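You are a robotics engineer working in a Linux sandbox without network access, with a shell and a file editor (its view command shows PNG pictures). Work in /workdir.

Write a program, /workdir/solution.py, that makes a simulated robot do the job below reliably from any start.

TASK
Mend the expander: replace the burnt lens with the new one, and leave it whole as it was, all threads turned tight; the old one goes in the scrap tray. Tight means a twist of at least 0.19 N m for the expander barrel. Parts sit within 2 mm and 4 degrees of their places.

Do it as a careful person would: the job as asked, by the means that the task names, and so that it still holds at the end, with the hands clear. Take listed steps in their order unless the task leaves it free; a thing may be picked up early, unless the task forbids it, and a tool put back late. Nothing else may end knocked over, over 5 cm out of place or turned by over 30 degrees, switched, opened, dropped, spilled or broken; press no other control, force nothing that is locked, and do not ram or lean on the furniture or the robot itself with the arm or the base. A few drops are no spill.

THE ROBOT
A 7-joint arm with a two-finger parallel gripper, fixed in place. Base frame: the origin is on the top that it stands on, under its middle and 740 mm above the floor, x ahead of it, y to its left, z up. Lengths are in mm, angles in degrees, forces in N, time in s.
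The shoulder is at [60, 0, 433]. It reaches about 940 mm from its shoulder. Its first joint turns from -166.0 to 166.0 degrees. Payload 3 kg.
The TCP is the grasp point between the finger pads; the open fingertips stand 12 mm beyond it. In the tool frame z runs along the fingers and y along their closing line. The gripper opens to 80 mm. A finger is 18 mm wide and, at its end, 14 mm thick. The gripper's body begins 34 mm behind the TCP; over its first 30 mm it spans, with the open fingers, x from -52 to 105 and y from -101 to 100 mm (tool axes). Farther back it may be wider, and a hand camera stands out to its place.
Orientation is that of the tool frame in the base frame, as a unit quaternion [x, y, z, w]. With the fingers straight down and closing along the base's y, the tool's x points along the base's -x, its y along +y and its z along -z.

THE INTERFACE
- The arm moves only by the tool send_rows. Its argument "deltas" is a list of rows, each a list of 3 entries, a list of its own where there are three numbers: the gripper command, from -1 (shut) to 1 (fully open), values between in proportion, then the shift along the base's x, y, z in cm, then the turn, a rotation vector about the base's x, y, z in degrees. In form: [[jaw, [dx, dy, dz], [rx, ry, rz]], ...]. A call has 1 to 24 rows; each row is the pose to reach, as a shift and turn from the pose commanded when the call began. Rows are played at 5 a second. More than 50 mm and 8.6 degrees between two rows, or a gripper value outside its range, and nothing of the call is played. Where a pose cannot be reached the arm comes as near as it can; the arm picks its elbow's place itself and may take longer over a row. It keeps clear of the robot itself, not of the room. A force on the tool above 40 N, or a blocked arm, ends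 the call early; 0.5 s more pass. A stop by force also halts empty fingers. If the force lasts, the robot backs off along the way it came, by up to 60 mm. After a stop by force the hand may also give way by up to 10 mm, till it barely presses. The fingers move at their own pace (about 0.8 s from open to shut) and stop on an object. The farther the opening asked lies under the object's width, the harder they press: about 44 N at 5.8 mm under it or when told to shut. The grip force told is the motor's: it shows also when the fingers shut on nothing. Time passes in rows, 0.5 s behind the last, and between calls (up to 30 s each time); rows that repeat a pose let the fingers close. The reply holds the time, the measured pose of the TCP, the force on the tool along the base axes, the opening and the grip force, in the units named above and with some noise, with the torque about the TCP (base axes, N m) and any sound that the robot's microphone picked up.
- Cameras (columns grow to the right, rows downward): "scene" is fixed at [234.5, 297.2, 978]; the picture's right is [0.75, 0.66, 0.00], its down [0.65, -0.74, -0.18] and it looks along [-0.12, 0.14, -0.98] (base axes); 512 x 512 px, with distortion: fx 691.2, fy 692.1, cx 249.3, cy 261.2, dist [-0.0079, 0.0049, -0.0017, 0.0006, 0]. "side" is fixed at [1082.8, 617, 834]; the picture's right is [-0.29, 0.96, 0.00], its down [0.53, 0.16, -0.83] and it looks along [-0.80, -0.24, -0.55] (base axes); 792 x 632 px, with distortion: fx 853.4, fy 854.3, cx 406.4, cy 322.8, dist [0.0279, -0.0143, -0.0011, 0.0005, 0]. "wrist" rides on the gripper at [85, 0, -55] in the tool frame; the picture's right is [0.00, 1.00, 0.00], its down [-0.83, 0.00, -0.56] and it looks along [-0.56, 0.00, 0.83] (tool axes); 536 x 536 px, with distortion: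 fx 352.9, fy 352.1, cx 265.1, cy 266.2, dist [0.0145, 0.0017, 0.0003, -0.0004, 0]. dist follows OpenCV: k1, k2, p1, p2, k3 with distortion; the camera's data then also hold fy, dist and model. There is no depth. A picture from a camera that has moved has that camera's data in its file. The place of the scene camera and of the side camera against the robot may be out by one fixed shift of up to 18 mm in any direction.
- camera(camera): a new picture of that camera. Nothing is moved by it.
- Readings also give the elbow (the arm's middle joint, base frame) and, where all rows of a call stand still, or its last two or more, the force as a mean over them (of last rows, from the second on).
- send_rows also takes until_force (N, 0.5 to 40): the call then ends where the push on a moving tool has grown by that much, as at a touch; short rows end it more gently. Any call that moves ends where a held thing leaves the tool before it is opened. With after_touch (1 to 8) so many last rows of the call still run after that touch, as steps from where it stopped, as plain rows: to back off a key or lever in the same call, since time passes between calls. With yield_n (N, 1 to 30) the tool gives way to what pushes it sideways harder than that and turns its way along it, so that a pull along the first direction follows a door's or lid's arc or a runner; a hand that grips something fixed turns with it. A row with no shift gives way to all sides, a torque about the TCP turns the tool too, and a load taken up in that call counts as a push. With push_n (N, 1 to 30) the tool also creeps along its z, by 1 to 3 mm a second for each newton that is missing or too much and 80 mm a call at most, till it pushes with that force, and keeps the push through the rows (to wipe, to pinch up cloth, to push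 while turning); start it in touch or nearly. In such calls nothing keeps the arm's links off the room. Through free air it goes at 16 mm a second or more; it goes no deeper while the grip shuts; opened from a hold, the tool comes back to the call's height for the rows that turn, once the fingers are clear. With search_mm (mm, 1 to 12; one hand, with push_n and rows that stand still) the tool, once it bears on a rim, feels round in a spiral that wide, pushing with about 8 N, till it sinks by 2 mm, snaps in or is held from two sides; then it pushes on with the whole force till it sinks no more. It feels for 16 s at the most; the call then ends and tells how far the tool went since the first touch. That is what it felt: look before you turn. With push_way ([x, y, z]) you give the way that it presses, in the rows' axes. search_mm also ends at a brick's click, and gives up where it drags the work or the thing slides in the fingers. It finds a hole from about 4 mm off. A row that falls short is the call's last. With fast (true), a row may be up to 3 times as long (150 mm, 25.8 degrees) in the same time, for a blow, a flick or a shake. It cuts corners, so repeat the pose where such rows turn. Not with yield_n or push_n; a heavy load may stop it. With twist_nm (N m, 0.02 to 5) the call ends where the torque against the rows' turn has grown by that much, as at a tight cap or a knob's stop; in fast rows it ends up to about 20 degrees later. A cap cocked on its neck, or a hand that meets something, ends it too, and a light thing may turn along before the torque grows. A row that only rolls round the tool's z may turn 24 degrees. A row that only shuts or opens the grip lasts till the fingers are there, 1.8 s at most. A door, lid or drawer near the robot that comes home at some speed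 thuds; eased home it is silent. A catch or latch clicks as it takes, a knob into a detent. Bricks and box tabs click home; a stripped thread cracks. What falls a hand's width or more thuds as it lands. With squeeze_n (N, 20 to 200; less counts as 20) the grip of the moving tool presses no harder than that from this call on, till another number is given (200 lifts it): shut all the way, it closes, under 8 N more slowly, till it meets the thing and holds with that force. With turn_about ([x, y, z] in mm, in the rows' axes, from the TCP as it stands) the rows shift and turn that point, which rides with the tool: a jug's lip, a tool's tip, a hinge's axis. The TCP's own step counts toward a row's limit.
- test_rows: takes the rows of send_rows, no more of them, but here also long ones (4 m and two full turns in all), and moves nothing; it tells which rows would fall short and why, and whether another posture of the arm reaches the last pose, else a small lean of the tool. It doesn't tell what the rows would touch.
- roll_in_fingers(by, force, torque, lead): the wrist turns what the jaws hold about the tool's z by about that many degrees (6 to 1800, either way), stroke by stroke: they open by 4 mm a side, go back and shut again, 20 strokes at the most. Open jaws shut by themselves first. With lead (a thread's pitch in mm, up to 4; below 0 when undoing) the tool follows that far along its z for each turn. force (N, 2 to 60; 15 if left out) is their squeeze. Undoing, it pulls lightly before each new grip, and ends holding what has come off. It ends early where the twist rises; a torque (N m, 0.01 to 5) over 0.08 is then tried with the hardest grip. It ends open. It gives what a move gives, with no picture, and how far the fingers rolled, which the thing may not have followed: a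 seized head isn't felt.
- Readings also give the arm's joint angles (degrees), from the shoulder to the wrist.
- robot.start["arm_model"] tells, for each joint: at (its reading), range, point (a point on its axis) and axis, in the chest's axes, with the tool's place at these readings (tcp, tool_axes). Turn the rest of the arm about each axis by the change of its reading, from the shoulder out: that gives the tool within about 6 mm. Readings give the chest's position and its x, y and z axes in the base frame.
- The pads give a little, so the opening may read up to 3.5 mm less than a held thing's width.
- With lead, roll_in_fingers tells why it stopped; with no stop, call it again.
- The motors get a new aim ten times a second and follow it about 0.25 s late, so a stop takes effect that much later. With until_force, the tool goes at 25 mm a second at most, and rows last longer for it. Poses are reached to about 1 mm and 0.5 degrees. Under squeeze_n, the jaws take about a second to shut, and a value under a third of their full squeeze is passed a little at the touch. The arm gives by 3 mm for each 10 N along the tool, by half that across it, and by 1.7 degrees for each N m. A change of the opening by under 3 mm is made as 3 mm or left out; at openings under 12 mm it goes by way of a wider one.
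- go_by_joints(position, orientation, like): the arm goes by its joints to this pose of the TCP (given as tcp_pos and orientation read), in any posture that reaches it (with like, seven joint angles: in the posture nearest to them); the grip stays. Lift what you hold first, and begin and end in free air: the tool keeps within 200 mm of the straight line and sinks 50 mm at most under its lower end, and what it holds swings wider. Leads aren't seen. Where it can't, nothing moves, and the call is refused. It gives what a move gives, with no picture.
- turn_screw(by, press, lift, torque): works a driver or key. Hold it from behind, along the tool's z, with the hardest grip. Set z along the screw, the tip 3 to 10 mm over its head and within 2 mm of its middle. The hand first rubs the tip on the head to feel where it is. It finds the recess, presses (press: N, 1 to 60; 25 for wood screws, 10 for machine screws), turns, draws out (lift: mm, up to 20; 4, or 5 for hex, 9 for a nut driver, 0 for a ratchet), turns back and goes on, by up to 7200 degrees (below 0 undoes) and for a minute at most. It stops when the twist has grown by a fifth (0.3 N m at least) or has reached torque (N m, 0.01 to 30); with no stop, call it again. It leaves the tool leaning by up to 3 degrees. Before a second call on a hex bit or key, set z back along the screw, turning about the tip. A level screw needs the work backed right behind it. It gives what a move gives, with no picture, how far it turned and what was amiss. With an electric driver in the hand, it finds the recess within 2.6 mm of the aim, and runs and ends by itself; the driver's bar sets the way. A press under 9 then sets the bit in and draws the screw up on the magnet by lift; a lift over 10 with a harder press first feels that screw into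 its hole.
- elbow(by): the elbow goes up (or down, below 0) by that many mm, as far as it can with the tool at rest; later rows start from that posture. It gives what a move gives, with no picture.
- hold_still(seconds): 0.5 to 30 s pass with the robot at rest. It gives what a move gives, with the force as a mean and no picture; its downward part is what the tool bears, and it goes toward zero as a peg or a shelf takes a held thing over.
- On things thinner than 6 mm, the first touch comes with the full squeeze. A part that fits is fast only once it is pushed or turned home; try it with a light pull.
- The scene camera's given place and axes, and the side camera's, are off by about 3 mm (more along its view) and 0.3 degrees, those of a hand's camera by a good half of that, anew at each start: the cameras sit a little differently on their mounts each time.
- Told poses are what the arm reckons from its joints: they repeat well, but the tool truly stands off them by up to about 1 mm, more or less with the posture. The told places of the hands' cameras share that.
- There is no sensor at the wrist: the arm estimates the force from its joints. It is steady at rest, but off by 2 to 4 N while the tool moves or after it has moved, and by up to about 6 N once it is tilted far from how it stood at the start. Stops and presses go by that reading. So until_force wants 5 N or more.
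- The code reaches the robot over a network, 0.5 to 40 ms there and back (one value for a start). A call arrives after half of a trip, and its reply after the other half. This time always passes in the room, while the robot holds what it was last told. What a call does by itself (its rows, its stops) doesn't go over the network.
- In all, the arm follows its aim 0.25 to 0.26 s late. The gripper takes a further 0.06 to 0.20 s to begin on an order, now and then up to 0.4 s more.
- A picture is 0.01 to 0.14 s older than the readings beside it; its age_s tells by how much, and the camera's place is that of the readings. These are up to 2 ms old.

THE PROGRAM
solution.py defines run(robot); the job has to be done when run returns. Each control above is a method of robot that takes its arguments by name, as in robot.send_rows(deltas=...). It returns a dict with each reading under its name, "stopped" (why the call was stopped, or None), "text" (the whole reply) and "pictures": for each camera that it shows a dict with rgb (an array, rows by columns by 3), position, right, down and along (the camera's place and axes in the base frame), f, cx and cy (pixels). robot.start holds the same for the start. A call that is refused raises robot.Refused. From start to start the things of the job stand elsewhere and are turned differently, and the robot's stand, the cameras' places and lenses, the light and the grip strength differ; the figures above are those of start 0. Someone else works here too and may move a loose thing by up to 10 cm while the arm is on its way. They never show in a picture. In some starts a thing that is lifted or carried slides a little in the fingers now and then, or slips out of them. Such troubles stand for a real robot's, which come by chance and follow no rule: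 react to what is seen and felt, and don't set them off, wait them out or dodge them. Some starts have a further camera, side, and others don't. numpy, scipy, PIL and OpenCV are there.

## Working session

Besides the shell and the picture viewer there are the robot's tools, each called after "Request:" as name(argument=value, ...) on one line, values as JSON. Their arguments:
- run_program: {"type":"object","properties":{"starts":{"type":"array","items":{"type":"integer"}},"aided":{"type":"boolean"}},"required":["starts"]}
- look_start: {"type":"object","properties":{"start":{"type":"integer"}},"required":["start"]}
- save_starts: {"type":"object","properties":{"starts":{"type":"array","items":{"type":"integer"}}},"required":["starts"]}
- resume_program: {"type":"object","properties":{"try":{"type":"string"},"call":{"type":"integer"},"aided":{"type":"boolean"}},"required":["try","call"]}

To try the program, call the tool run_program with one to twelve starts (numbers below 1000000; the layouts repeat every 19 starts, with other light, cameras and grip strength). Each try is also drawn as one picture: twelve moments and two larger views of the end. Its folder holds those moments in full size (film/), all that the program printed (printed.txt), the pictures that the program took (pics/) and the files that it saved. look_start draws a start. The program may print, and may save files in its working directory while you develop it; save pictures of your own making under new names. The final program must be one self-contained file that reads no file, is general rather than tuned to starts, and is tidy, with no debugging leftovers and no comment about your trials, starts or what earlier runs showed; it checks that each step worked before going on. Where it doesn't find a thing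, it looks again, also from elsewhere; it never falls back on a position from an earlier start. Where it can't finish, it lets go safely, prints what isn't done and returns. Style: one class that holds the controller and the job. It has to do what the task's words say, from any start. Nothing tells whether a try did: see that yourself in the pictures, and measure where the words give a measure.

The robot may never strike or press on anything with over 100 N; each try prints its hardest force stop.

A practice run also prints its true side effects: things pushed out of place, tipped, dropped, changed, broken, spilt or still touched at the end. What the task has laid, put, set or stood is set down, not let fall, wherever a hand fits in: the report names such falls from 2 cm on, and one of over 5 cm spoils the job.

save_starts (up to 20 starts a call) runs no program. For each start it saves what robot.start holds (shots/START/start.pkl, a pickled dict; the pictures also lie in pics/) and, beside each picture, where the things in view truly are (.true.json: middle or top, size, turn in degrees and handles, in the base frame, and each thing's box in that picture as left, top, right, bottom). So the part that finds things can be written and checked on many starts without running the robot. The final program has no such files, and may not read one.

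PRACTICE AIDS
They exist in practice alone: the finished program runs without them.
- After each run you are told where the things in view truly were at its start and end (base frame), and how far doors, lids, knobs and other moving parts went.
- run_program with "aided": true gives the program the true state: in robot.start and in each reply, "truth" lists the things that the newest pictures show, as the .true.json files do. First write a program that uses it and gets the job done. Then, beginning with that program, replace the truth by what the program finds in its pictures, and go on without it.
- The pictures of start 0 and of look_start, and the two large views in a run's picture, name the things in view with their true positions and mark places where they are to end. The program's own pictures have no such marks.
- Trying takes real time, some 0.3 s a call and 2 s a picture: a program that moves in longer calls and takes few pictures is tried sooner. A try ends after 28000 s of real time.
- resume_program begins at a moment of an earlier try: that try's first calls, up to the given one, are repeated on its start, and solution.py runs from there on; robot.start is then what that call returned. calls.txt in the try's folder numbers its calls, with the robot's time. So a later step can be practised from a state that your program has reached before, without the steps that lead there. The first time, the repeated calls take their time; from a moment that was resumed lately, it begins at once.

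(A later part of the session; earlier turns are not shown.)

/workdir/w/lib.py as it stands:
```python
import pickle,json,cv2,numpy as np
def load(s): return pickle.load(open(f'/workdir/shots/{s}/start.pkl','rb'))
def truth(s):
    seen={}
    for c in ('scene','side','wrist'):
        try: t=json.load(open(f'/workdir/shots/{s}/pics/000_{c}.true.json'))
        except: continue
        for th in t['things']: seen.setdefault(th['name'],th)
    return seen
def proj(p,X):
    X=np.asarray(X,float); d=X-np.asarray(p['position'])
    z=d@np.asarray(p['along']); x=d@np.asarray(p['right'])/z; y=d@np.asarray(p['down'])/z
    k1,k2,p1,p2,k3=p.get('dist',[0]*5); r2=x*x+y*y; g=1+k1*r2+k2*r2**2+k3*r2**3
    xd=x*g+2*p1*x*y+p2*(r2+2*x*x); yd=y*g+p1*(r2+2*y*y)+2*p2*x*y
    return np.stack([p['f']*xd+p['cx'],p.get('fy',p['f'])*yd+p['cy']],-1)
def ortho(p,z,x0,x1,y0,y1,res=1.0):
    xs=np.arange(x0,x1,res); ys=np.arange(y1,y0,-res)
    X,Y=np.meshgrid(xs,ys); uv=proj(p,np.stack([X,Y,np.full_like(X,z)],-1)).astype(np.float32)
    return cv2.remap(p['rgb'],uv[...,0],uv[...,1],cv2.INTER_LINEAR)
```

Request:
run_program(starts=[248,249,250,251,252,253,254,255,256,257,258,259])

```text
start 248: the program ran to its end; ended at 578 s after 364 calls; force stops 1, the hardest at 40 N; side effects: none; picture: runs/082_start248/film.png
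truly, at the start (base frame, mm): new lens middle [30.0, -475.0, 9.0], turned 64.0 degrees; output lens middle [97.0, -280.0, 83.0], turned -90.0 degrees; pressure ring middle [97.0, -280.0, 95.0], turned -90.0 degrees; expander barrel middle [97.0, -280.0, 69.0], turned -90.0 degrees; exp scrap top [163.0, -451.0, 4.0], turned -103.0 degrees
truly, at the end (base frame, mm): new lens middle [97.0, -280.0, 46.0], turned 65.0 degrees; output lens middle [97.0, -280.0, 83.0], turned -123.0 degrees; pressure ring middle [97.0, -280.0, 95.0], turned -94.0 degrees; expander barrel middle [97.0, -280.0, 69.0], turned -104.0 degrees; burnt lens middle [162.0, -452.0, 13.0], turned 179.0 degrees; exp scrap top [163.0, -451.0, 4.0], turned -103.0 degrees; scrap tray middle [163.0, -451.0, 13.0], turned -103.0 degrees; slotted post middle [207.0, -635.0, 55.0], turned -92.0 degrees
The expander is mended.

start 249: the program ran to its end; ended at 590 s after 361 calls; force stops 0; side effects: none; picture: runs/082_start249/film.png
truly, at the start (base frame, mm): new lens middle [262.0, -25.0, 9.0], turned 94.0 degrees; output lens middle [280.0, 47.0, 83.0], turned 0.0 degrees; pressure ring middle [280.0, 47.0, 95.0], turned 0.0 degrees; expander barrel middle [280.0, 47.0, 69.0], turned 0.0 degrees; exp scrap top [495.0, 92.0, 4.0], turned -2.0 degrees; expander leaflet middle [165.0, 327.0, 133.0], turned -12.0 degrees
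truly, at the end (base frame, mm): new lens middle [281.0, 47.0, 46.0], turned 94.0 degrees; output lens middle [281.0, 47.0, 83.0], turned -33.0 degrees; pressure ring middle [281.0, 47.0, 95.0], turned -138.0 degrees; expander barrel middle [280.0, 47.0, 69.0], turned 7.0 degrees; burnt lens middle [494.0, 92.0, 13.0], turned -57.0 degrees; exp scrap top [495.0, 92.0, 4.0], turned -2.0 degrees; scrap tray middle [495.0, 92.0, 13.0], turned -2.0 degrees; slotted post middle [635.0, 157.0, 55.0], turned -2.0 degrees
The expander is mended.

start 250: the program ran to its end; ended at 666 s after 417 calls; force stops 0; side effects: none; picture: runs/082_start250/film.png
truly, at the start (base frame, mm): new lens middle [297.0, -6.0, 9.0], turned 123.0 degrees; output lens middle [280.0, 147.0, 83.0], turned 0.0 degrees; pressure ring middle [280.0, 147.0, 95.0], turned 0.0 degrees; expander barrel middle [280.0, 147.0, 69.0], turned 0.0 degrees; exp scrap top [411.0, 175.0, 4.0], turned -78.0 degrees; slotted post middle [635.0, 257.0, 55.0], turned -2.0 degrees; scrap tray middle [411.0, 175.0, 13.0], turned -78.0 degrees; expander leaflet middle [303.0, 429.0, 133.0], turned 12.0 degrees; beam dump middle [725.0, 257.0, 18.0], turned 0.0 degrees; guard roof middle [670.0, 112.0, 16.0], turned 0.0 degrees
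truly, at the end (base frame, mm): new lens middle [280.0, 147.0, 46.0], turned 123.0 degrees; output lens middle [280.0, 147.0, 83.0], turned -29.0 degrees; pressure ring middle [280.0, 147.0, 95.0], turned -12.0 degrees; expander barrel middle [280.0, 147.0, 69.0], turned -47.0 degrees; burnt lens middle [413.0, 174.0, 13.0], turned -69.0 degrees; exp scrap top [411.0, 175.0, 4.0], turned -78.0 degrees; expander leaflet middle [303.0, 429.0, 133.0], turned 12.0 degrees; scrap tray middle [411.0, 175.0, 13.0], turned -78.0 degrees; slotted post middle [635.0, 257.0, 55.0], turned -2.0 degrees
Taking stock: the new lens has slipped out of the fingers.
The expander is mended.

start 251: the program ran to its end; ended at 573 s after 357 calls; force stops 0; side effects: none; picture: runs/082_start251/film.png
truly, at the start (base frame, mm): new lens middle [180.0, -280.0, 9.0], turned 153.0 degrees; output lens middle [97.0, -280.0, 83.0], turned -90.0 degrees; pressure ring middle [97.0, -280.0, 95.0], turned -90.0 degrees; expander barrel middle [97.0, -280.0, 69.0], turned -90.0 degrees; exp scrap top [175.0, -489.0, 4.0], turned -88.0 degrees; expander leaflet middle [364.0, -250.0, 133.0], turned -95.0 degrees; scrap tray middle [175.0, -489.0, 13.0], turned -88.0 degrees; slotted post middle [207.0, -635.0, 55.0], turned -92.0 degrees
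truly, at the end (base frame, mm): new lens middle [97.0, -280.0, 46.0], turned 122.0 degrees; output lens middle [97.0, -280.0, 83.0], turned -117.0 degrees; pressure ring middle [97.0, -280.0, 95.0], turned -94.0 degrees; expander barrel middle [97.0, -280.0, 69.0], turned -94.0 degrees; burnt lens middle [174.0, -490.0, 13.0], turned -171.0 degrees; exp scrap top [175.0, -489.0, 4.0], turned -88.0 degrees; scrap tray middle [175.0, -489.0, 13.0], turned -88.0 degrees; expander leaflet middle [364.0, -250.0, 133.0], turned -95.0 degrees; slotted post middle [207.0, -635.0, 55.0], turned -92.0 degrees
The expander is mended.

start 252: the program ran to its end; ended at 792 s after 505 calls; force stops 0; side effects: none; picture: runs/082_start252/film.png
truly, at the start (base frame, mm): new lens middle [64.0, 331.0, 9.0], turned -2.0 degrees; output lens middle [129.0, 267.0, 83.0], turned 45.0 degrees; pressure ring middle [129.0, 267.0, 95.0], turned 45.0 degrees; expander barrel middle [129.0, 267.0, 69.0], turned 45.0 degrees; exp scrap top [282.0, 204.0, 4.0], turned -112.0 degrees; scrap tray middle [282.0, 204.0, 13.0], turned -112.0 degrees; guard roof middle [430.0, 518.0, 16.0], turned 45.0 degrees; knurled nut middle [604.0, 551.0, 15.0], turned 45.0 degrees
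truly, at the end (base frame, mm): new lens middle [129.0, 266.0, 46.0], turned 112.0 degrees; output lens middle [129.0, 266.0, 83.0], turned -170.0 degrees; pressure ring middle [129.0, 266.0, 95.0], turned 15.0 degrees; expander barrel middle [129.0, 267.0, 69.0], turned 33.0 degrees; burnt lens middle [282.0, 205.0, 13.0], turned 66.0 degrees; exp scrap top [282.0, 204.0, 4.0], turned -112.0 degrees; expander leaflet middle [-78.0, 443.0, 133.0], turned 54.0 degrees; slotted post middle [303.0, 595.0, 55.0], turned 43.0 degrees; scrap tray middle [282.0, 204.0, 13.0], turned -112.0 degrees
Taking stock: the spacer has slipped out of the fingers.
Taking stock: the new lens has slipped out of the fingers.
The expander is mended.

start 253: the program ran to its end; ended at 572 s after 357 calls; force stops 0; side effects: none; picture: runs/082_start253/film.png
truly, at the start (base frame, mm): new lens middle [4.0, -293.0, 9.0], turned 114.0 degrees; output lens middle [97.0, -280.0, 83.0], turned -90.0 degrees; pressure ring middle [97.0, -280.0, 95.0], turned -90.0 degrees; expander barrel middle [97.0, -280.0, 69.0], turned -90.0 degrees; exp scrap top [118.0, -437.0, 4.0], turned 117.0 degrees; scrap tray middle [118.0, -437.0, 13.0], turned 117.0 degrees; slotted post middle [207.0, -635.0, 55.0], turned -92.0 degrees; expander leaflet middle [384.0, -355.0, 133.0], turned -93.0 degrees; guard roof middle [62.0, -670.0, 16.0], turned -90.0 degrees
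truly, at the end (base frame, mm): new lens middle [97.0, -280.0, 46.0], turned 113.0 degrees; output lens middle [97.0, -280.0, 83.0], turned 177.0 degrees; pressure ring middle [97.0, -280.0, 95.0], turned -71.0 degrees; expander barrel middle [97.0, -280.0, 69.0], turned -136.0 degrees; burnt lens middle [119.0, -439.0, 13.0], turned -108.0 degrees; exp scrap top [118.0, -437.0, 4.0], turned 117.0 degrees; scrap tray middle [118.0, -437.0, 13.0], turned 117.0 degrees; expander leaflet middle [384.0, -355.0, 133.0], turned -93.0 degrees; slotted post middle [207.0, -635.0, 55.0], turned -92.0 degrees
The expander is mended.

start 254: the program ran to its end; ended at 596 s after 369 calls; force stops 0; side effects: none; picture: runs/082_start254/film.png
truly, at the start (base frame, mm): new lens middle [347.0, -17.0, 9.0], turned 150.0 degrees; output lens middle [280.0, 97.0, 83.0], turned 0.0 degrees; pressure ring middle [280.0, 97.0, 95.0], turned 0.0 degrees; expander barrel middle [280.0, 97.0, 69.0], turned 0.0 degrees; exp scrap top [419.0, 124.0, 4.0], turned 118.0 degrees; expander leaflet middle [304.0, 388.0, 133.0], turned 1.0 degrees
truly, at the end (base frame, mm): new lens middle [280.0, 97.0, 46.0], turned 151.0 degrees; output lens middle [279.0, 97.0, 83.0], turned -46.0 degrees; pressure ring middle [279.0, 97.0, 95.0], turned -1.0 degrees; expander barrel middle [280.0, 97.0, 69.0], turned -30.0 degrees; burnt lens middle [420.0, 124.0, 13.0], turned -39.0 degrees; exp scrap top [419.0, 124.0, 4.0], turned 118.0 degrees; scrap tray middle [419.0, 124.0, 13.0], turned 118.0 degrees; expander leaflet middle [304.0, 388.0, 133.0], turned 1.0 degrees; slotted post middle [635.0, 207.0, 55.0], turned -2.0 degrees
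The expander is mended.

start 255: the program ran to its end; ended at 577 s after 359 calls; force stops 0; side effects: none; picture: runs/082_start255/film.png
truly, at the start (base frame, mm): new lens middle [270.0, 280.0, 9.0], turned 39.0 degrees; output lens middle [94.0, 302.0, 83.0], turned 45.0 degrees; pressure ring middle [94.0, 302.0, 95.0], turned 45.0 degrees; expander barrel middle [94.0, 302.0, 69.0], turned 45.0 degrees; exp scrap top [240.0, 414.0, 4.0], turned 160.0 degrees; scrap tray middle [240.0, 414.0, 13.0], turned 160.0 degrees; guard roof middle [394.0, 553.0, 16.0], turned 45.0 degrees
truly, at the end (base frame, mm): new lens middle [94.0, 302.0, 46.0], turned 73.0 degrees; output lens middle [94.0, 302.0, 83.0], turned -33.0 degrees; pressure ring middle [94.0, 302.0, 95.0], turned 9.0 degrees; expander barrel middle [94.0, 302.0, 69.0], turned -2.0 degrees; burnt lens middle [240.0, 414.0, 13.0], turned -112.0 degrees; exp scrap top [240.0, 414.0, 4.0], turned 160.0 degrees; expander leaflet middle [-78.0, 431.0, 133.0], turned 55.0 degrees; scrap tray middle [240.0, 414.0, 13.0], turned 160.0 degrees
The expander is mended.

start 256: the program ran to its end; ended at 572 s after 363 calls; force stops 0; side effects: none; picture: runs/082_start256/film.png
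truly, at the start (base frame, mm): new lens middle [261.0, 327.0, 9.0], turned 105.0 degrees; output lens middle [94.0, 302.0, 83.0], turned 45.0 degrees; pressure ring middle [94.0, 302.0, 95.0], turned 45.0 degrees; expander barrel middle [94.0, 302.0, 69.0], turned 45.0 degrees; exp scrap top [178.0, 454.0, 4.0], turned 27.0 degrees; scrap tray middle [178.0, 454.0, 13.0], turned 27.0 degrees
truly, at the end (base frame, mm): new lens middle [94.0, 302.0, 46.0], turned -176.0 degrees; output lens middle [93.0, 302.0, 83.0], turned -164.0 degrees; pressure ring middle [93.0, 302.0, 95.0], turned 12.0 degrees; expander barrel middle [94.0, 302.0, 69.0], turned 25.0 degrees; burnt lens middle [179.0, 456.0, 13.0], turned 33.0 degrees; exp scrap top [179.0, 454.0, 4.0], turned 27.0 degrees; expander leaflet middle [-140.0, 460.0, 133.0], turned 42.0 degrees; scrap tray middle [179.0, 454.0, 13.0], turned 27.0 degrees
The expander is mended.

start 257: the program ran to its end; ended at 581 s after 363 calls; force stops 0; side effects: none; picture: runs/082_start257/film.png
truly, at the start (base frame, mm): new lens middle [378.0, -21.0, 9.0], turned 133.0 degrees; output lens middle [280.0, 47.0, 83.0], turned 0.0 degrees; pressure ring middle [280.0, 47.0, 95.0], turned 0.0 degrees; expander barrel middle [280.0, 47.0, 69.0], turned 0.0 degrees; exp scrap top [496.0, 13.0, 4.0], turned -84.0 degrees; scrap tray middle [496.0, 13.0, 13.0], turned -84.0 degrees; slotted post middle [635.0, 157.0, 55.0], turned -2.0 degrees; guard roof middle [670.0, 12.0, 16.0], turned 0.0 degrees
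truly, at the end (base frame, mm): new lens middle [280.0, 47.0, 46.0], turned 134.0 degrees; output lens middle [280.0, 47.0, 83.0], turned -21.0 degrees; pressure ring middle [280.0, 47.0, 95.0], turned -26.0 degrees; expander barrel middle [280.0, 47.0, 69.0], turned -1.0 degrees; burnt lens middle [495.0, 14.0, 13.0], turned 132.0 degrees; exp scrap top [496.0, 13.0, 4.0], turned -84.0 degrees; scrap tray middle [496.0, 13.0, 13.0], turned -84.0 degrees; slotted post middle [635.0, 157.0, 55.0], turned -2.0 degrees; expander leaflet middle [258.0, 286.0, 133.0], turned -13.0 degrees
The expander is mended.

start 258: the program ran to its end; ended at 590 s after 359 calls; force stops 0; side effects: none; picture: runs/082_start258/film.png
truly, at the start (base frame, mm): new lens middle [168.0, -356.0, 9.0], turned -170.0 degrees; output lens middle [97.0, -280.0, 83.0], turned -90.0 degrees; pressure ring middle [97.0, -280.0, 95.0], turned -90.0 degrees; expander barrel middle [97.0, -280.0, 69.0], turned -90.0 degrees; exp scrap top [30.0, -448.0, 4.0], turned -21.0 degrees; expander leaflet middle [337.0, -291.0, 133.0], turned -97.0 degrees; scrap tray middle [30.0, -448.0, 13.0], turned -21.0 degrees; slotted post middle [207.0, -635.0, 55.0], turned -92.0 degrees; guard roof middle [62.0, -670.0, 16.0], turned -90.0 degrees; beam dump middle [207.0, -725.0, 18.0], turned -90.0 degrees
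truly, at the end (base frame, mm): new lens middle [97.0, -280.0, 46.0], turned 171.0 degrees; output lens middle [97.0, -280.0, 83.0], turned -165.0 degrees; pressure ring middle [97.0, -280.0, 95.0], turned -147.0 degrees; expander barrel middle [97.0, -280.0, 69.0], turned -99.0 degrees; burnt lens middle [32.0, -448.0, 13.0], turned -12.0 degrees; exp scrap top [30.0, -448.0, 4.0], turned -21.0 degrees; expander leaflet middle [337.0, -291.0, 133.0], turned -97.0 degrees; scrap tray middle [30.0, -448.0, 13.0], turned -21.0 degrees; slotted post middle [207.0, -635.0, 55.0], turned -92.0 degrees
The expander is mended.

start 259: the program ran to its end; ended at 489 s after 314 calls; force stops 0; side effects: none; picture: runs/082_start259/film.png
truly, at the start (base frame, mm): new lens middle [49.0, 348.0, 9.0], turned -9.0 degrees; output lens middle [153.0, 330.0, 83.0], turned 90.0 degrees; pressure ring middle [153.0, 330.0, 95.0], turned 90.0 degrees; expander barrel middle [153.0, 330.0, 69.0], turned 90.0 degrees; exp scrap top [129.0, 543.0, 4.0], turned 88.0 degrees; scrap tray middle [129.0, 543.0, 13.0], turned 88.0 degrees; expander leaflet middle [-131.0, 447.0, 133.0], turned 99.0 degrees; slotted post middle [43.0, 685.0, 55.0], turned 88.0 degrees; guard roof middle [188.0, 720.0, 16.0], turned 90.0 degrees
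truly, at the end (base frame, mm): new lens middle [153.0, 330.0, 46.0], turned -9.0 degrees; output lens middle [153.0, 331.0, 83.0], turned 141.0 degrees; pressure ring middle [153.0, 331.0, 95.0], turned 148.0 degrees; expander barrel middle [153.0, 330.0, 69.0], turned -175.0 degrees; burnt lens middle [130.0, 543.0, 13.0], turned 107.0 degrees; exp scrap top [129.0, 543.0, 4.0], turned 88.0 degrees; scrap tray middle [129.0, 543.0, 13.0], turned 88.0 degrees; expander leaflet middle [-131.0, 447.0, 133.0], turned 99.0 degrees
The expander is mended.
```

View /workdir/runs/082_start252/film.png

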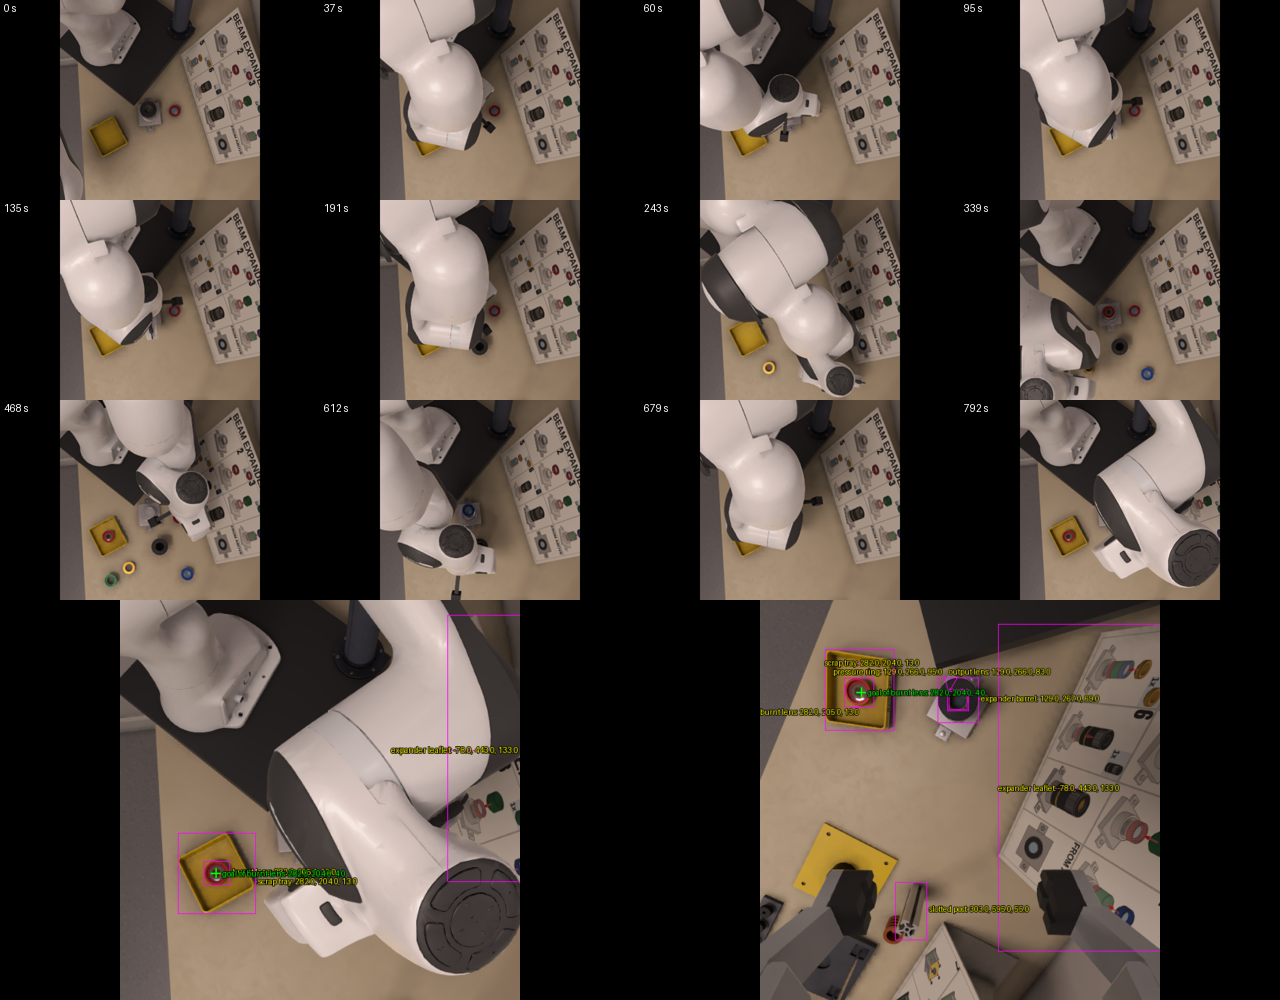

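```bash
cd /workdir && md5sum solution.py runs/081_start236/solution.py runs/082_start259/solution.py && python3 - <<'E'
for r in ('081_start247','082_start248','081_start242','081_start236'):
    L=[l.split() for l in open(f'runs/{r}/calls.txt')]
    t=[float(l[1]) for l in L]
    print(r,len(L))
    print(' '.join(f"{l[0]}{'' if l[3]=='send_rows' else l[3][0]}:{b-a:.1f}" for l,a,b in list(zip(L,[0]+t,t))[14:100]))
E
```

```text
65b4dc34ab9b51b300f8d801d80c99eb  solution.py
65b4dc34ab9b51b300f8d801d80c99eb  runs/081_start236/solution.py
65b4dc34ab9b51b300f8d801d80c99eb  runs/082_start259/solution.py
081_start247 376
15c:0.0 16:3.6 17c:0.0 18:3.8 19c:0.0 20:1.9 21:0.7 22g:2.7 23:2.7 24:1.5 25:0.7 26:1.8 27:2.3 28:1.6 29:2.2 30:0.8 31:1.3 32:2.3 33:1.9 34:2.5 35:0.7 36:1.8 37:2.3 38:1.7 39:2.4 40:0.7 41:1.8 42:2.4 43:1.9 44:2.3 45:0.7 46:1.8 47:2.4 48:2.4 49:2.3 50:0.7 51:1.8 52:2.3 53:1.5 54:2.4 55:0.7 56:1.6 57:2.4 58:2.1 59:2.4 60:0.7 61:1.8 62:2.4 63:1.9 64:0.9 65:1.1 66g:3.0 67:2.5 68:1.1 69:0.7 70:1.8 71:1.1 72:1.6 73:1.0 74:0.8 75:2.0 76:1.3 77:1.5 78:1.5 79g:1.4 80t:0.0 81c:0.0 82:5.5 83:3.2 84:1.3 85:1.5 86c:0.0 87:1.8 88g:1.6 89t:0.0 90c:0.0 91:1.4 92c:0.0 93:2.2 94:1.1 95:1.3 96:1.0 97g:1.4 98g:1.3 99g:1.4 100g:1.3
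082_start248 364
15c:0.0 16:3.8 17c:0.0 18:4.5 19c:0.0 20:1.7 21:0.7 22g:2.8 23:2.7 24:1.5 25:0.8 26:1.6 27:2.3 28:1.5 29:2.4 30:0.7 31:1.8 32:2.3 33:1.6 34:2.3 35:0.7 36:1.8 37:2.5 38:1.5 39:2.3 40:0.7 41:1.8 42:2.4 43:2.1 44:2.3 45:0.8 46:1.1 47:2.3 48:1.5 49:2.5 50:0.7 51:1.3 52:2.3 53:1.6 54:2.3 55:0.7 56:1.6 57:2.4 58:1.5 59:2.3 60:0.7 61:1.6 62:2.4 63:1.1 64:0.9 65:1.2 66g:2.8 67:2.5 68:1.4 69:0.7 70:1.7 71:0.5 72:1.5 73:0.7 74:0.8 75:1.6 76:1.3 77:1.7 78:1.4 79:0.7 80:1.6 81:1.1 82:1.6 83:1.6 84g:1.4 85t:0.0 86c:0.0 87:5.5 88:2.9 89:1.1 90:1.6 91c:0.0 92:2.0 93g:1.4 94t:0.0 95c:0.0 96:1.5 97c:0.0 98:2.7 99:1.1 100:1.3
081_start242 368
15c:0.1 16:3.8 17c:0.0 18:3.4 19c:0.0 20:1.8 21:0.7 22g:2.8 23:2.7 24:1.7 25:0.7 26:1.8 27:2.4 28:1.5 29:2.3 30:0.8 31:1.6 32:2.3 33:1.1 34:2.4 35:0.7 36:1.8 37:2.5 38:1.1 39:2.4 40:0.7 41:1.6 42:2.3 43:1.6 44:2.3 45:0.7 46:1.4 47:2.3 48:1.1 49:2.3 50:0.8 51:1.6 52:2.3 53:1.3 54:2.5 55:0.7 56:1.3 57:2.4 58:1.5 59:2.3 60:0.8 61:1.6 62:2.3 63:1.2 64:0.9 65:1.1 66g:2.7 67:2.6 68:1.2 69:0.7 70:1.7 71:1.1 72:1.5 73:1.3 74:0.8 75:1.3 76:1.1 77:1.5 78:1.6 79g:1.4 80t:0.0 81c:0.0 82:5.5 83:2.9 84:1.1 85:1.5 86c:0.0 87:2.0 88g:1.3 89t:0.0 90c:0.0 91:1.9 92c:0.1 93:2.0 94:1.1 95:1.4 96:0.9 97g:1.5 98g:1.6 99g:1.4 100g:1.4
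081_start236 357
15c:0.0 16:3.4 17c:0.0 18:3.6 19c:0.0 20:1.8 21:0.7 22g:2.8 23:2.7 24:1.8 25:0.7 26:1.6 27:2.3 28:1.5 29:2.3 30:0.7 31:1.8 32:2.3 33:1.6 34:2.3 35:0.8 36:1.8 37:2.3 38:1.5 39:2.3 40:0.7 41:1.3 42:2.3 43:1.3 44:2.3 45:0.7 46:1.8 47:2.3 48:1.1 49:2.3 50:0.7 51:1.3 52:2.4 53:1.5 54:2.4 55:0.7 56:1.6 57:2.3 58:1.1 59:2.3 60:0.7 61:1.3 62:2.4 63:1.0 64:1.0 65:1.1 66g:2.9 67:2.5 68:1.1 69:0.7 70:1.3 71:1.1 72:1.5 73:1.3 74:0.8 75:1.2 76:1.3 77:1.5 78:1.6 79g:1.5 80t:0.0 81c:0.0 82:5.7 83:2.7 84:1.1 85:1.5 86c:0.0 87:2.2 88g:2.0 89t:0.0 90c:0.0 91:1.7 92c:0.0 93:2.0 94:1.1 95:1.6 96:0.9 97g:1.4 98g:1.4 99g:1.3 100g:1.4
```

Request:
run_program(starts=[260,261,262,263,264,265,266,267,268,269,270,271])

```text
start 260: the program ran to its end; ended at 603 s after 366 calls; force stops 0; side effects: none; picture: runs/083_start260/film.png
truly, at the start (base frame, mm): new lens middle [441.0, -29.0, 9.0], turned 178.0 degrees; output lens middle [280.0, 47.0, 83.0], turned 0.0 degrees; pressure ring middle [280.0, 47.0, 95.0], turned 0.0 degrees; expander barrel middle [280.0, 47.0, 69.0], turned 0.0 degrees; exp scrap top [401.0, 124.0, 4.0], turned -67.0 degrees; expander leaflet middle [409.0, 341.0, 133.0], turned 6.0 degrees; slotted post middle [635.0, 157.0, 55.0], turned -2.0 degrees; scrap tray middle [401.0, 124.0, 13.0], turned -67.0 degrees
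truly, at the end (base frame, mm): new lens middle [280.0, 47.0, 46.0], turned 164.0 degrees; output lens middle [279.0, 47.0, 83.0], turned 79.0 degrees; pressure ring middle [279.0, 47.0, 95.0], turned -66.0 degrees; expander barrel middle [280.0, 47.0, 69.0], turned -5.0 degrees; burnt lens middle [402.0, 126.0, 13.0], turned -59.0 degrees; exp scrap top [401.0, 124.0, 4.0], turned -67.0 degrees; scrap tray middle [401.0, 124.0, 13.0], turned -67.0 degrees; expander leaflet middle [409.0, 341.0, 133.0], turned 6.0 degrees; slotted post middle [635.0, 157.0, 55.0], turned -2.0 degrees
The expander is mended.

start 261: the program ran to its end; ended at 765 s after 466 calls; force stops 0; side effects: none; picture: runs/083_start261/film.png
truly, at the start (base frame, mm): new lens middle [38.0, -449.0, 9.0], turned 152.0 degrees; output lens middle [97.0, -280.0, 83.0], turned -90.0 degrees; pressure ring middle [97.0, -280.0, 95.0], turned -90.0 degrees; expander barrel middle [97.0, -280.0, 69.0], turned -90.0 degrees; exp scrap top [206.0, -402.0, 4.0], turned -53.0 degrees; expander leaflet middle [403.0, -389.0, 133.0], turned -88.0 degrees; scrap tray middle [206.0, -402.0, 13.0], turned -53.0 degrees
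truly, at the end (base frame, mm): new lens middle [97.0, -280.0, 46.0], turned 128.0 degrees; output lens middle [97.0, -280.0, 83.0], turned 135.0 degrees; pressure ring middle [97.0, -280.0, 95.0], turned -139.0 degrees; expander barrel middle [97.0, -280.0, 69.0], turned -46.0 degrees; burnt lens middle [203.0, -402.0, 13.0], turned 132.0 degrees; exp scrap top [206.0, -402.0, 4.0], turned -53.0 degrees; scrap tray middle [206.0, -402.0, 13.0], turned -53.0 degrees; expander leaflet middle [403.0, -389.0, 133.0], turned -88.0 degrees; slotted post middle [207.0, -635.0, 55.0], turned -92.0 degrees
Taking stock: the barrel has slipped out of the fingers.
Taking stock: the output lens has slipped out of the fingers.
The expander is mended.

start 262: the program ran to its end; ended at 624 s after 411 calls; force stops 0; side effects: none; picture: runs/083_start262/film.png
truly, at the start (base frame, mm): new lens middle [384.0, 212.0, 9.0], turned -87.0 degrees; output lens middle [200.0, 196.0, 83.0], turned 45.0 degrees; pressure ring middle [200.0, 196.0, 95.0], turned 45.0 degrees; expander barrel middle [200.0, 196.0, 69.0], turned 45.0 degrees; exp scrap top [305.0, 326.0, 4.0], turned -137.0 degrees; scrap tray middle [305.0, 326.0, 13.0], turned -137.0 degrees; slotted post middle [373.0, 525.0, 55.0], turned 43.0 degrees; guard roof middle [501.0, 447.0, 16.0], turned 45.0 degrees; beam dump middle [437.0, 588.0, 18.0], turned 45.0 degrees
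truly, at the end (base frame, mm): new lens middle [200.0, 196.0, 46.0], turned -81.0 degrees; output lens middle [200.0, 196.0, 83.0], turned -31.0 degrees; pressure ring middle [200.0, 196.0, 95.0], turned 35.0 degrees; expander barrel middle [200.0, 196.0, 69.0], turned 43.0 degrees; burnt lens middle [306.0, 326.0, 13.0], turned -3.0 degrees; exp scrap top [305.0, 326.0, 4.0], turned -137.0 degrees; scrap tray middle [305.0, 326.0, 13.0], turned -137.0 degrees; expander leaflet middle [61.0, 472.0, 133.0], turned 44.0 degrees; slotted post middle [373.0, 525.0, 55.0], turned 43.0 degrees
The expander is mended.

start 263: the program ran to its end; ended at 582 s after 358 calls; force stops 0; side effects: none; picture: runs/083_start263/film.png
truly, at the start (base frame, mm): new lens middle [27.0, -398.0, 9.0], turned -161.0 degrees; output lens middle [97.0, -280.0, 83.0], turned -90.0 degrees; pressure ring middle [97.0, -280.0, 95.0], turned -90.0 degrees; expander barrel middle [97.0, -280.0, 69.0], turned -90.0 degrees; exp scrap top [188.0, -436.0, 4.0], turned -84.0 degrees; expander leaflet middle [381.0, -274.0, 133.0], turned -84.0 degrees; scrap tray middle [188.0, -436.0, 13.0], turned -84.0 degrees; slotted post middle [207.0, -635.0, 55.0], turned -92.0 degrees
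truly, at the end (base frame, mm): new lens middle [97.0, -280.0, 46.0], turned -164.0 degrees; output lens middle [97.0, -279.0, 83.0], turned -123.0 degrees; pressure ring middle [97.0, -279.0, 95.0], turned -135.0 degrees; expander barrel middle [97.0, -280.0, 69.0], turned -104.0 degrees; burnt lens middle [189.0, -435.0, 13.0], turned 21.0 degrees; exp scrap top [188.0, -436.0, 4.0], turned -84.0 degrees; scrap tray middle [188.0, -436.0, 13.0], turned -84.0 degrees; expander leaflet middle [381.0, -274.0, 133.0], turned -84.0 degrees; slotted post middle [207.0, -635.0, 55.0], turned -92.0 degrees
The expander is mended.

start 264: the program ran to its end; ended at 598 s after 372 calls; force stops 0; side effects: none; picture: runs/083_start264/film.png
truly, at the start (base frame, mm): new lens middle [186.0, -254.0, 9.0], turned 31.0 degrees; output lens middle [97.0, -280.0, 83.0], turned -90.0 degrees; pressure ring middle [97.0, -280.0, 95.0], turned -90.0 degrees; expander barrel middle [97.0, -280.0, 69.0], turned -90.0 degrees; exp scrap top [101.0, -466.0, 4.0], turned -60.0 degrees; expander leaflet middle [355.0, -159.0, 133.0], turned -83.0 degrees; scrap tray middle [101.0, -466.0, 13.0], turned -60.0 degrees; slotted post middle [207.0, -635.0, 55.0], turned -92.0 degrees
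truly, at the end (base frame, mm): new lens middle [97.0, -280.0, 46.0], turned 30.0 degrees; output lens middle [98.0, -280.0, 83.0], turned -117.0 degrees; pressure ring middle [97.0, -280.0, 95.0], turned -102.0 degrees; expander barrel middle [97.0, -280.0, 69.0], turned -105.0 degrees; burnt lens middle [99.0, -468.0, 13.0], turned -139.0 degrees; exp scrap top [101.0, -466.0, 4.0], turned -60.0 degrees; scrap tray middle [101.0, -466.0, 13.0], turned -60.0 degrees; slotted post middle [207.0, -635.0, 55.0], turned -92.0 degrees
The expander is mended.

start 265: the program ran to its end; ended at 572 s after 362 calls; force stops 0; side effects: none; picture: runs/083_start265/film.png
truly, at the start (base frame, mm): new lens middle [273.0, -64.0, 9.0], turned -81.0 degrees; output lens middle [280.0, 97.0, 83.0], turned 0.0 degrees; pressure ring middle [280.0, 97.0, 95.0], turned 0.0 degrees; expander barrel middle [280.0, 97.0, 69.0], turned 0.0 degrees; exp scrap top [478.0, 146.0, 4.0], turned -116.0 degrees; scrap tray middle [478.0, 146.0, 13.0], turned -116.0 degrees; guard roof middle [670.0, 62.0, 16.0], turned 0.0 degrees; slotted post middle [635.0, 207.0, 55.0], turned -2.0 degrees
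truly, at the end (base frame, mm): new lens middle [280.0, 97.0, 46.0], turned -66.0 degrees; output lens middle [279.0, 96.0, 83.0], turned -1.0 degrees; pressure ring middle [279.0, 96.0, 95.0], turned -9.0 degrees; expander barrel middle [280.0, 97.0, 69.0], turned 16.0 degrees; burnt lens middle [481.0, 146.0, 13.0], turned 0.0 degrees; exp scrap top [478.0, 146.0, 4.0], turned -116.0 degrees; scrap tray middle [478.0, 146.0, 13.0], turned -116.0 degrees; slotted post middle [635.0, 207.0, 55.0], turned -2.0 degrees; expander leaflet middle [209.0, 384.0, 133.0], turned 12.0 degrees
The expander is mended.

start 266: the program ran to its end; ended at 606 s after 376 calls; force stops 0; side effects: none; picture: runs/083_start266/film.png
truly, at the start (base frame, mm): new lens middle [234.0, 335.0, 9.0], turned 35.0 degrees; output lens middle [94.0, 302.0, 83.0], turned 45.0 degrees; pressure ring middle [94.0, 302.0, 95.0], turned 45.0 degrees; expander barrel middle [94.0, 302.0, 69.0], turned 45.0 degrees; exp scrap top [122.0, 473.0, 4.0], turned 52.0 degrees
truly, at the end (base frame, mm): new lens middle [94.0, 302.0, 46.0], turned -123.0 degrees; output lens middle [94.0, 302.0, 83.0], turned -59.0 degrees; pressure ring middle [95.0, 302.0, 95.0], turned 100.0 degrees; expander barrel middle [94.0, 302.0, 69.0], turned 24.0 degrees; burnt lens middle [123.0, 473.0, 13.0], turned -62.0 degrees; exp scrap top [122.0, 473.0, 4.0], turned 52.0 degrees; scrap tray middle [122.0, 473.0, 13.0], turned 52.0 degrees; expander leaflet middle [-66.0, 603.0, 133.0], turned 42.0 degrees
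The expander is mended.

start 267: the program ran to its end; ended at 577 s after 364 calls; force stops 0; side effects: none; picture: runs/083_start267/film.png
truly, at the start (base frame, mm): new lens middle [30.0, -475.0, 9.0], turned 64.0 degrees; output lens middle [97.0, -280.0, 83.0], turned -90.0 degrees; pressure ring middle [97.0, -280.0, 95.0], turned -90.0 degrees; expander barrel middle [97.0, -280.0, 69.0], turned -90.0 degrees; exp scrap top [163.0, -451.0, 4.0], turned -103.0 degrees; scrap tray middle [163.0, -451.0, 13.0], turned -103.0 degrees; slotted post middle [207.0, -635.0, 55.0], turned -92.0 degrees
truly, at the end (base frame, mm): new lens middle [97.0, -280.0, 46.0], turned 111.0 degrees; output lens middle [97.0, -280.0, 83.0], turned -156.0 degrees; pressure ring middle [97.0, -281.0, 95.0], turned -96.0 degrees; expander barrel middle [97.0, -280.0, 69.0], turned -54.0 degrees; burnt lens middle [162.0, -451.0, 13.0], turned -159.0 degrees; exp scrap top [163.0, -451.0, 4.0], turned -103.0 degrees; scrap tray middle [163.0, -451.0, 13.0], turned -103.0 degrees; slotted post middle [207.0, -635.0, 55.0], turned -92.0 degrees
The expander is mended.

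start 268: the program ran to its end; ended at 584 s after 368 calls; force stops 0; side effects: none; picture: runs/083_start268/film.png
truly, at the start (base frame, mm): new lens middle [262.0, -25.0, 9.0], turned 94.0 degrees; output lens middle [280.0, 47.0, 83.0], turned 0.0 degrees; pressure ring middle [280.0, 47.0, 95.0], turned 0.0 degrees; expander barrel middle [280.0, 47.0, 69.0], turned 0.0 degrees; exp scrap top [495.0, 92.0, 4.0], turned -2.0 degrees; scrap tray middle [495.0, 92.0, 13.0], turned -2.0 degrees; guard roof middle [670.0, 12.0, 16.0], turned 0.0 degrees; slotted post middle [635.0, 157.0, 55.0], turned -2.0 degrees
truly, at the end (base frame, mm): new lens middle [280.0, 46.0, 46.0], turned 94.0 degrees; output lens middle [280.0, 47.0, 83.0], turned -23.0 degrees; pressure ring middle [280.0, 47.0, 95.0], turned -137.0 degrees; expander barrel middle [280.0, 47.0, 69.0], turned 5.0 degrees; burnt lens middle [497.0, 93.0, 13.0], turned -57.0 degrees; exp scrap top [495.0, 92.0, 4.0], turned -2.0 degrees; scrap tray middle [495.0, 92.0, 13.0], turned -2.0 degrees; slotted post middle [635.0, 157.0, 55.0], turned -2.0 degrees
The expander is mended.

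start 269: the program ran to its end; ended at 698 s after 423 calls; force stops 0; side effects: none; picture: runs/083_start269/film.png
truly, at the start (base frame, mm): new lens middle [297.0, -6.0, 9.0], turned 123.0 degrees; output lens middle [280.0, 147.0, 83.0], turned 0.0 degrees; pressure ring middle [280.0, 147.0, 95.0], turned 0.0 degrees; expander barrel middle [280.0, 147.0, 69.0], turned 0.0 degrees; exp scrap top [411.0, 175.0, 4.0], turned -78.0 degrees; expander leaflet middle [303.0, 429.0, 133.0], turned 12.0 degrees
truly, at the end (base frame, mm): new lens middle [280.0, 147.0, 46.0], turned 122.0 degrees; output lens middle [281.0, 147.0, 83.0], turned -29.0 degrees; pressure ring middle [281.0, 147.0, 95.0], turned -15.0 degrees; expander barrel middle [280.0, 147.0, 69.0], turned -53.0 degrees; burnt lens middle [417.0, 176.0, 13.0], turned 171.0 degrees; exp scrap top [416.0, 175.0, 4.0], turned -75.0 degrees; expander leaflet middle [303.0, 429.0, 133.0], turned 12.0 degrees; scrap tray middle [416.0, 175.0, 13.0], turned -75.0 degrees; slotted post middle [635.0, 257.0, 55.0], turned -2.0 degrees
Taking stock: the burnt lens has slipped out of the fingers.
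Taking stock: the burnt lens does not stand where it was put.
The expander is mended.

start 270: the program ran to its end; ended at 681 s after 408 calls; force stops 0; side effects: none; picture: runs/083_start270/film.png
truly, at the start (base frame, mm): new lens middle [180.0, -280.0, 9.0], turned 153.0 degrees; output lens middle [97.0, -280.0, 83.0], turned -90.0 degrees; pressure ring middle [97.0, -280.0, 95.0], turned -90.0 degrees; expander barrel middle [97.0, -280.0, 69.0], turned -90.0 degrees; exp scrap top [174.0, -489.0, 4.0], turned -88.0 degrees; scrap tray middle [174.0, -489.0, 13.0], turned -88.0 degrees; slotted post middle [207.0, -635.0, 55.0], turned -92.0 degrees; guard roof middle [62.0, -670.0, 16.0], turned -90.0 degrees
truly, at the end (base frame, mm): new lens middle [97.0, -280.0, 46.0], turned 180.0 degrees; output lens middle [97.0, -280.0, 83.0], turned -122.0 degrees; pressure ring middle [97.0, -280.0, 95.0], turned -87.0 degrees; expander barrel middle [97.0, -280.0, 69.0], turned -82.0 degrees; burnt lens middle [173.0, -490.0, 13.0], turned -171.0 degrees; exp scrap top [174.0, -489.0, 4.0], turned -88.0 degrees; scrap tray middle [174.0, -489.0, 13.0], turned -88.0 degrees; expander leaflet middle [364.0, -250.0, 133.0], turned -95.0 degrees; slotted post middle [207.0, -635.0, 55.0], turned -92.0 degrees
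Taking stock: the pressure ring now stands too close to the barrel.
The expander is mended.

start 271: the program ran to its end; ended at 648 s after 420 calls; force stops 0; side effects: none; picture: runs/083_start271/film.png
truly, at the start (base frame, mm): new lens middle [64.0, 331.0, 9.0], turned -2.0 degrees; output lens middle [129.0, 267.0, 83.0], turned 45.0 degrees; pressure ring middle [129.0, 267.0, 95.0], turned 45.0 degrees; expander barrel middle [129.0, 267.0, 69.0], turned 45.0 degrees; exp scrap top [282.0, 204.0, 4.0], turned -112.0 degrees; guard roof middle [430.0, 518.0, 16.0], turned 45.0 degrees; scrap tray middle [282.0, 204.0, 13.0], turned -112.0 degrees; slotted post middle [303.0, 595.0, 55.0], turned 43.0 degrees; knurled nut middle [604.0, 551.0, 15.0], turned 45.0 degrees; knurled nut middle [634.0, 581.0, 15.0], turned 45.0 degrees
truly, at the end (base frame, mm): new lens middle [129.0, 266.0, 46.0], turned 112.0 degrees; output lens middle [129.0, 267.0, 83.0], turned 15.0 degrees; pressure ring middle [129.0, 267.0, 95.0], turned 15.0 degrees; expander barrel middle [129.0, 267.0, 69.0], turned 33.0 degrees; burnt lens middle [281.0, 206.0, 13.0], turned 66.0 degrees; exp scrap top [282.0, 204.0, 4.0], turned -112.0 degrees; expander leaflet middle [-78.0, 443.0, 133.0], turned 54.0 degrees; slotted post middle [303.0, 595.0, 55.0], turned 43.0 degrees; scrap tray middle [282.0, 204.0, 13.0], turned -112.0 degrees
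The expander is mended.
```

```bash
cd /workdir && cat w/rl.py | head -60; ls runs/083_start269/pics | tr '\n' ' '; echo; awk '$4!="send_rows"{printf "%s@%s:%s ",$1,$2,substr($4,1,2)}' runs/083_start269/calls.txt
```

```text
"""replay helpers: pictures of a run with their camera data"""
import pickle,glob,cv2,numpy as np,sys,os
sys.path.insert(0,'/workdir/w')
from lib import load
exec(open('/workdir/w/main.py').read())
np.set_printoptions(precision=2,suppress=True,linewidth=200)
class R: pass
def openrun(name):
    L=pickle.load(open(f'/workdir/runs/{name}/log.pkl','rb')); fs=sorted(glob.glob(f'/workdir/runs/{name}/pics/*_wrist.png'),key=lambda f:int(os.path.basename(f).split('_')[0]))
    fs=[f for f in fs if not os.path.basename(f).startswith('000')]
    assert len(fs)==len(L['pics']),(len(fs),len(L['pics']))
    P={}; T={}
    for f,(n,rep,pics,last) in zip(fs,L['pics']):
        for t in rep.get('truth',[]) or []: T[t['name']]=t
        P[n]=dict(pics['wrist'],rgb=cv2.imread(f)[...,::-1].copy(),last=last,truth=dict(T),shown={t['name'] for t in rep.get('truth',[]) or []})
    r=R(); r.start=load(int(name.split('start')[1])%19); e=ExpanderRepair(r); e.log=lambda *a:None
    ks=sorted(P)[:3]; e.table_colour=np.median([P[k]['rgb'][40:330,140:400] for k in ks],(0,1,2)).astype(np.float32)
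    for l in open(f'/workdir/runs/{name}/trace.txt'):
        if 'calibrated' in l: e.mount=np.array(l.split('[')[-1].split(']')[0].split(),float)[-3:]
    return e,P
def sheet(ims,cols=4,sz=400,fn='/workdir/w/a.png'):
    out=[]
    for lab,im in ims:
        if im.dtype!=np.uint8: im=(np.clip(im,0,1)*255).astype(np.uint8)
        if im.ndim==2: im=np.dstack([im]*3)
        im=cv2.resize(np.ascontiguousarray(im[...,::-1]),(sz,sz),interpolation=cv2.INTER_AREA); cv2.putText(im,str(lab),(5,18),0,0.55,(0,255,0),2); out.append(im)
    while len(out)%cols: out.append(np.zeros_like(out[0]))
    cv2.imwrite(fn,np.vstack([np.hstack(out[i:i+cols]) for i in range(0,len(out),cols)]))
000_scene.json 000_scene.png 000_side.json 000_side.png 000_wrist.json 000_wrist.png 003_wrist.json 003_wrist.png 006_wrist.json 006_wrist.png 008_wrist.json 008_wrist.png 016_wrist.json 016_wrist.png 018_wrist.json 018_wrist.png 021_wrist.json 021_wrist.png 023_wrist.json 023_wrist.png 104_wrist.json 104_wrist.png 110_wrist.json 110_wrist.png 117_wrist.json 117_wrist.png 119_wrist.json 119_wrist.png 127_wrist.json 127_wrist.png 133_wrist.json 133_wrist.png 138_wrist.json 138_wrist.png 140_wrist.json 140_wrist.png 152_wrist.json 152_wrist.png 158_wrist.json 158_wrist.png 165_wrist.json 165_wrist.png 167_wrist.json 167_wrist.png 179_wrist.json 179_wrist.png 185_wrist.json 185_wrist.png 192_wrist.json 192_wrist.png 194_wrist.json 194_wrist.png 201_wrist.json 201_wrist.png 204_wrist.json 204_wrist.png 206_wrist.json 206_wrist.png 209_wrist.json 209_wrist.png 211_wrist.json 211_wrist.png 217_wrist.json 217_wrist.png 219_wrist.json 219_wrist.png 221_wrist.json 221_wrist.png 228_wrist.json 228_wrist.png 230_wrist.json 230_wrist.png 232_wrist.json 232_wrist.png 235_wrist.json 235_wrist.png 240_wrist.json 240_wrist.png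 242_wrist.json 242_wrist.png 254_wrist.json 254_wrist.png 260_wrist.json 260_wrist.png 261_wrist.json 261_wrist.png 266_wrist.json 266_wrist.png 269_wrist.json 269_wrist.png 271_wrist.json 271_wrist.png 273_wrist.json 273_wrist.png 279_wrist.json 279_wrist.png 281_wrist.json 281_wrist.png 283_wrist.json 283_wrist.png 290_wrist.json 290_wrist.png 293_wrist.json 293_wrist.png 300_wrist.json 300_wrist.png 305_wrist.json 305_wrist.png 313_wrist.json 313_wrist.png 315_wrist.json 315_wrist.png 329_wrist.json 329_wrist.png 334_wrist.json 334_wrist.png 341_wrist.json 341_wrist.png 344_wrist.json 344_wrist.png 355_wrist.json 355_wrist.png 360_wrist.json 360_wrist.png 366_wrist.json 366_wrist.png 368_wrist.json 368_wrist.png 375_wrist.json 375_wrist.png 380_wrist.json 380_wrist.png 388_wrist.json 388_wrist.png 390_wrist.json 390_wrist.png 401_wrist.json 401_wrist.png 409_wrist.json 409_wrist.png 468_wrist.json 468_wrist.png 473_wrist.json 473_wrist.png 
2@3.8:go 3@3.8:ca 4@5.1:go 5@5.1:ca 6@7.2:go 7@7.2:ca 8@14.0:go 9@15.9:go 10@17.8:go 11@19.6:go 13@20.6:ca 15@24.0:ca 17@27.3:ca 19@30.9:ca 21@35.4:go 65@107.7:go 78@125.2:go 79@126.6:go 80@128.0:go 81@129.4:go 82@130.8:go 83@130.8:te 84@130.8:ca 89@142.2:ca 91@146.1:go 92@147.8:go 93@149.6:go 94@149.6:te 95@149.6:ca 97@151.7:ca 102@159.1:go 103@159.1:te 104@159.1:ca 109@171.3:ca 111@175.1:go 112@175.1:te 113@175.1:ca 115@177.3:ca 120@184.8:go 121@186.1:go 122@187.4:go 123@188.8:go 124@190.1:go 125@190.1:te 126@190.1:ca 131@202.1:ca 133@206.6:go 134@208.4:go 135@210.2:go 136@210.2:te 137@210.2:ca 139@213.2:ca 144@222.1:go 145@223.5:go 146@224.9:go 147@226.2:go 148@227.6:go 149@227.6:te 150@227.6:ca 155@240.3:ca 157@244.9:go 158@246.8:go 159@248.6:go 160@248.6:te 161@248.6:ca 163@253.1:ca 169@262.2:ca 170@265.8:go 172@266.7:ca 174@271.0:ca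 176@275.5:ca 178@280.1:ca 179@286.1:go 180@287.9:go 181@289.8:go 182@291.6:go 183@291.6:ca 184@292.9:go 185@292.9:ca 186@294.3:go 187@294.3:ca 188@303.5:go 189@305.4:go 190@307.2:go 191@309.1:go 193@309.8:ca 195@314.2:ca 197@318.5:ca 199@323.5:ca 202@331.7:go 203@331.7:te 204@331.7:ca 206@338.2:ca 211@347.6:go 212@348.9:go 213@350.3:go 214@351.6:go 215@353.1:go 216@353.1:te 217@353.1:ca 222@365.8:ca 223@368.2:ca 224@373.1:go 225@374.9:go 226@376.7:go 228@377.7:ca 230@382.9:ca 232@389.1:ca 234@393.5:ca 235@398.3:go 236@400.1:go 237@401.9:go 238@403.8:go 239@403.8:ca 240@405.1:go 241@405.1:ca 242@406.6:go 243@406.6:ca 245@419.1:go 246@420.9:go 247@422.8:go 248@424.6:go 249@424.6:te 250@424.6:ca 252@430.8:ca 257@440.5:go 258@440.5:te 259@440.5:ca 264@450.3:ca 267@456.0:go 268@457.8:go 269@459.6:go 270@459.6:te 271@459.6:ca 273@465.1:ca 278@474.9:go 279@476.7:go 280@478.8:go 281@480.0:go 282@481.2:go 283@482.8:go 284@482.8:te 285@482.9:ca 290@492.5:ca 293@497.4:go 294@499.2:go 295@501.1:go 296@501.1:te 297@501.1:ca 299@506.5:ca 304@515.2:go 305@516.7:go 306@518.2:go 307@519.7:go 308@521.2:go 309@521.2:te 310@521.2:ca 315@529.4:ca 318@534.2:go 319@534.2:te 320@534.2:ca 322@539.5:ca 327@548.4:go 328@548.4:te 329@548.4:ca 334@555.5:ca 337@560.1:go 338@561.9:go 339@563.6:go 340@563.7:te 341@563.7:ca 343@566.4:ca 348@575.4:go 349@576.9:go 350@578.4:go 351@579.9:go 352@581.4:go 353@581.4:te 354@581.4:ca 361@593.7:ca 363@597.5:go 418@692.3:ca 419@694.4:go 420@696.1:go 421@697.8:go 422@697.8:ca 
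```

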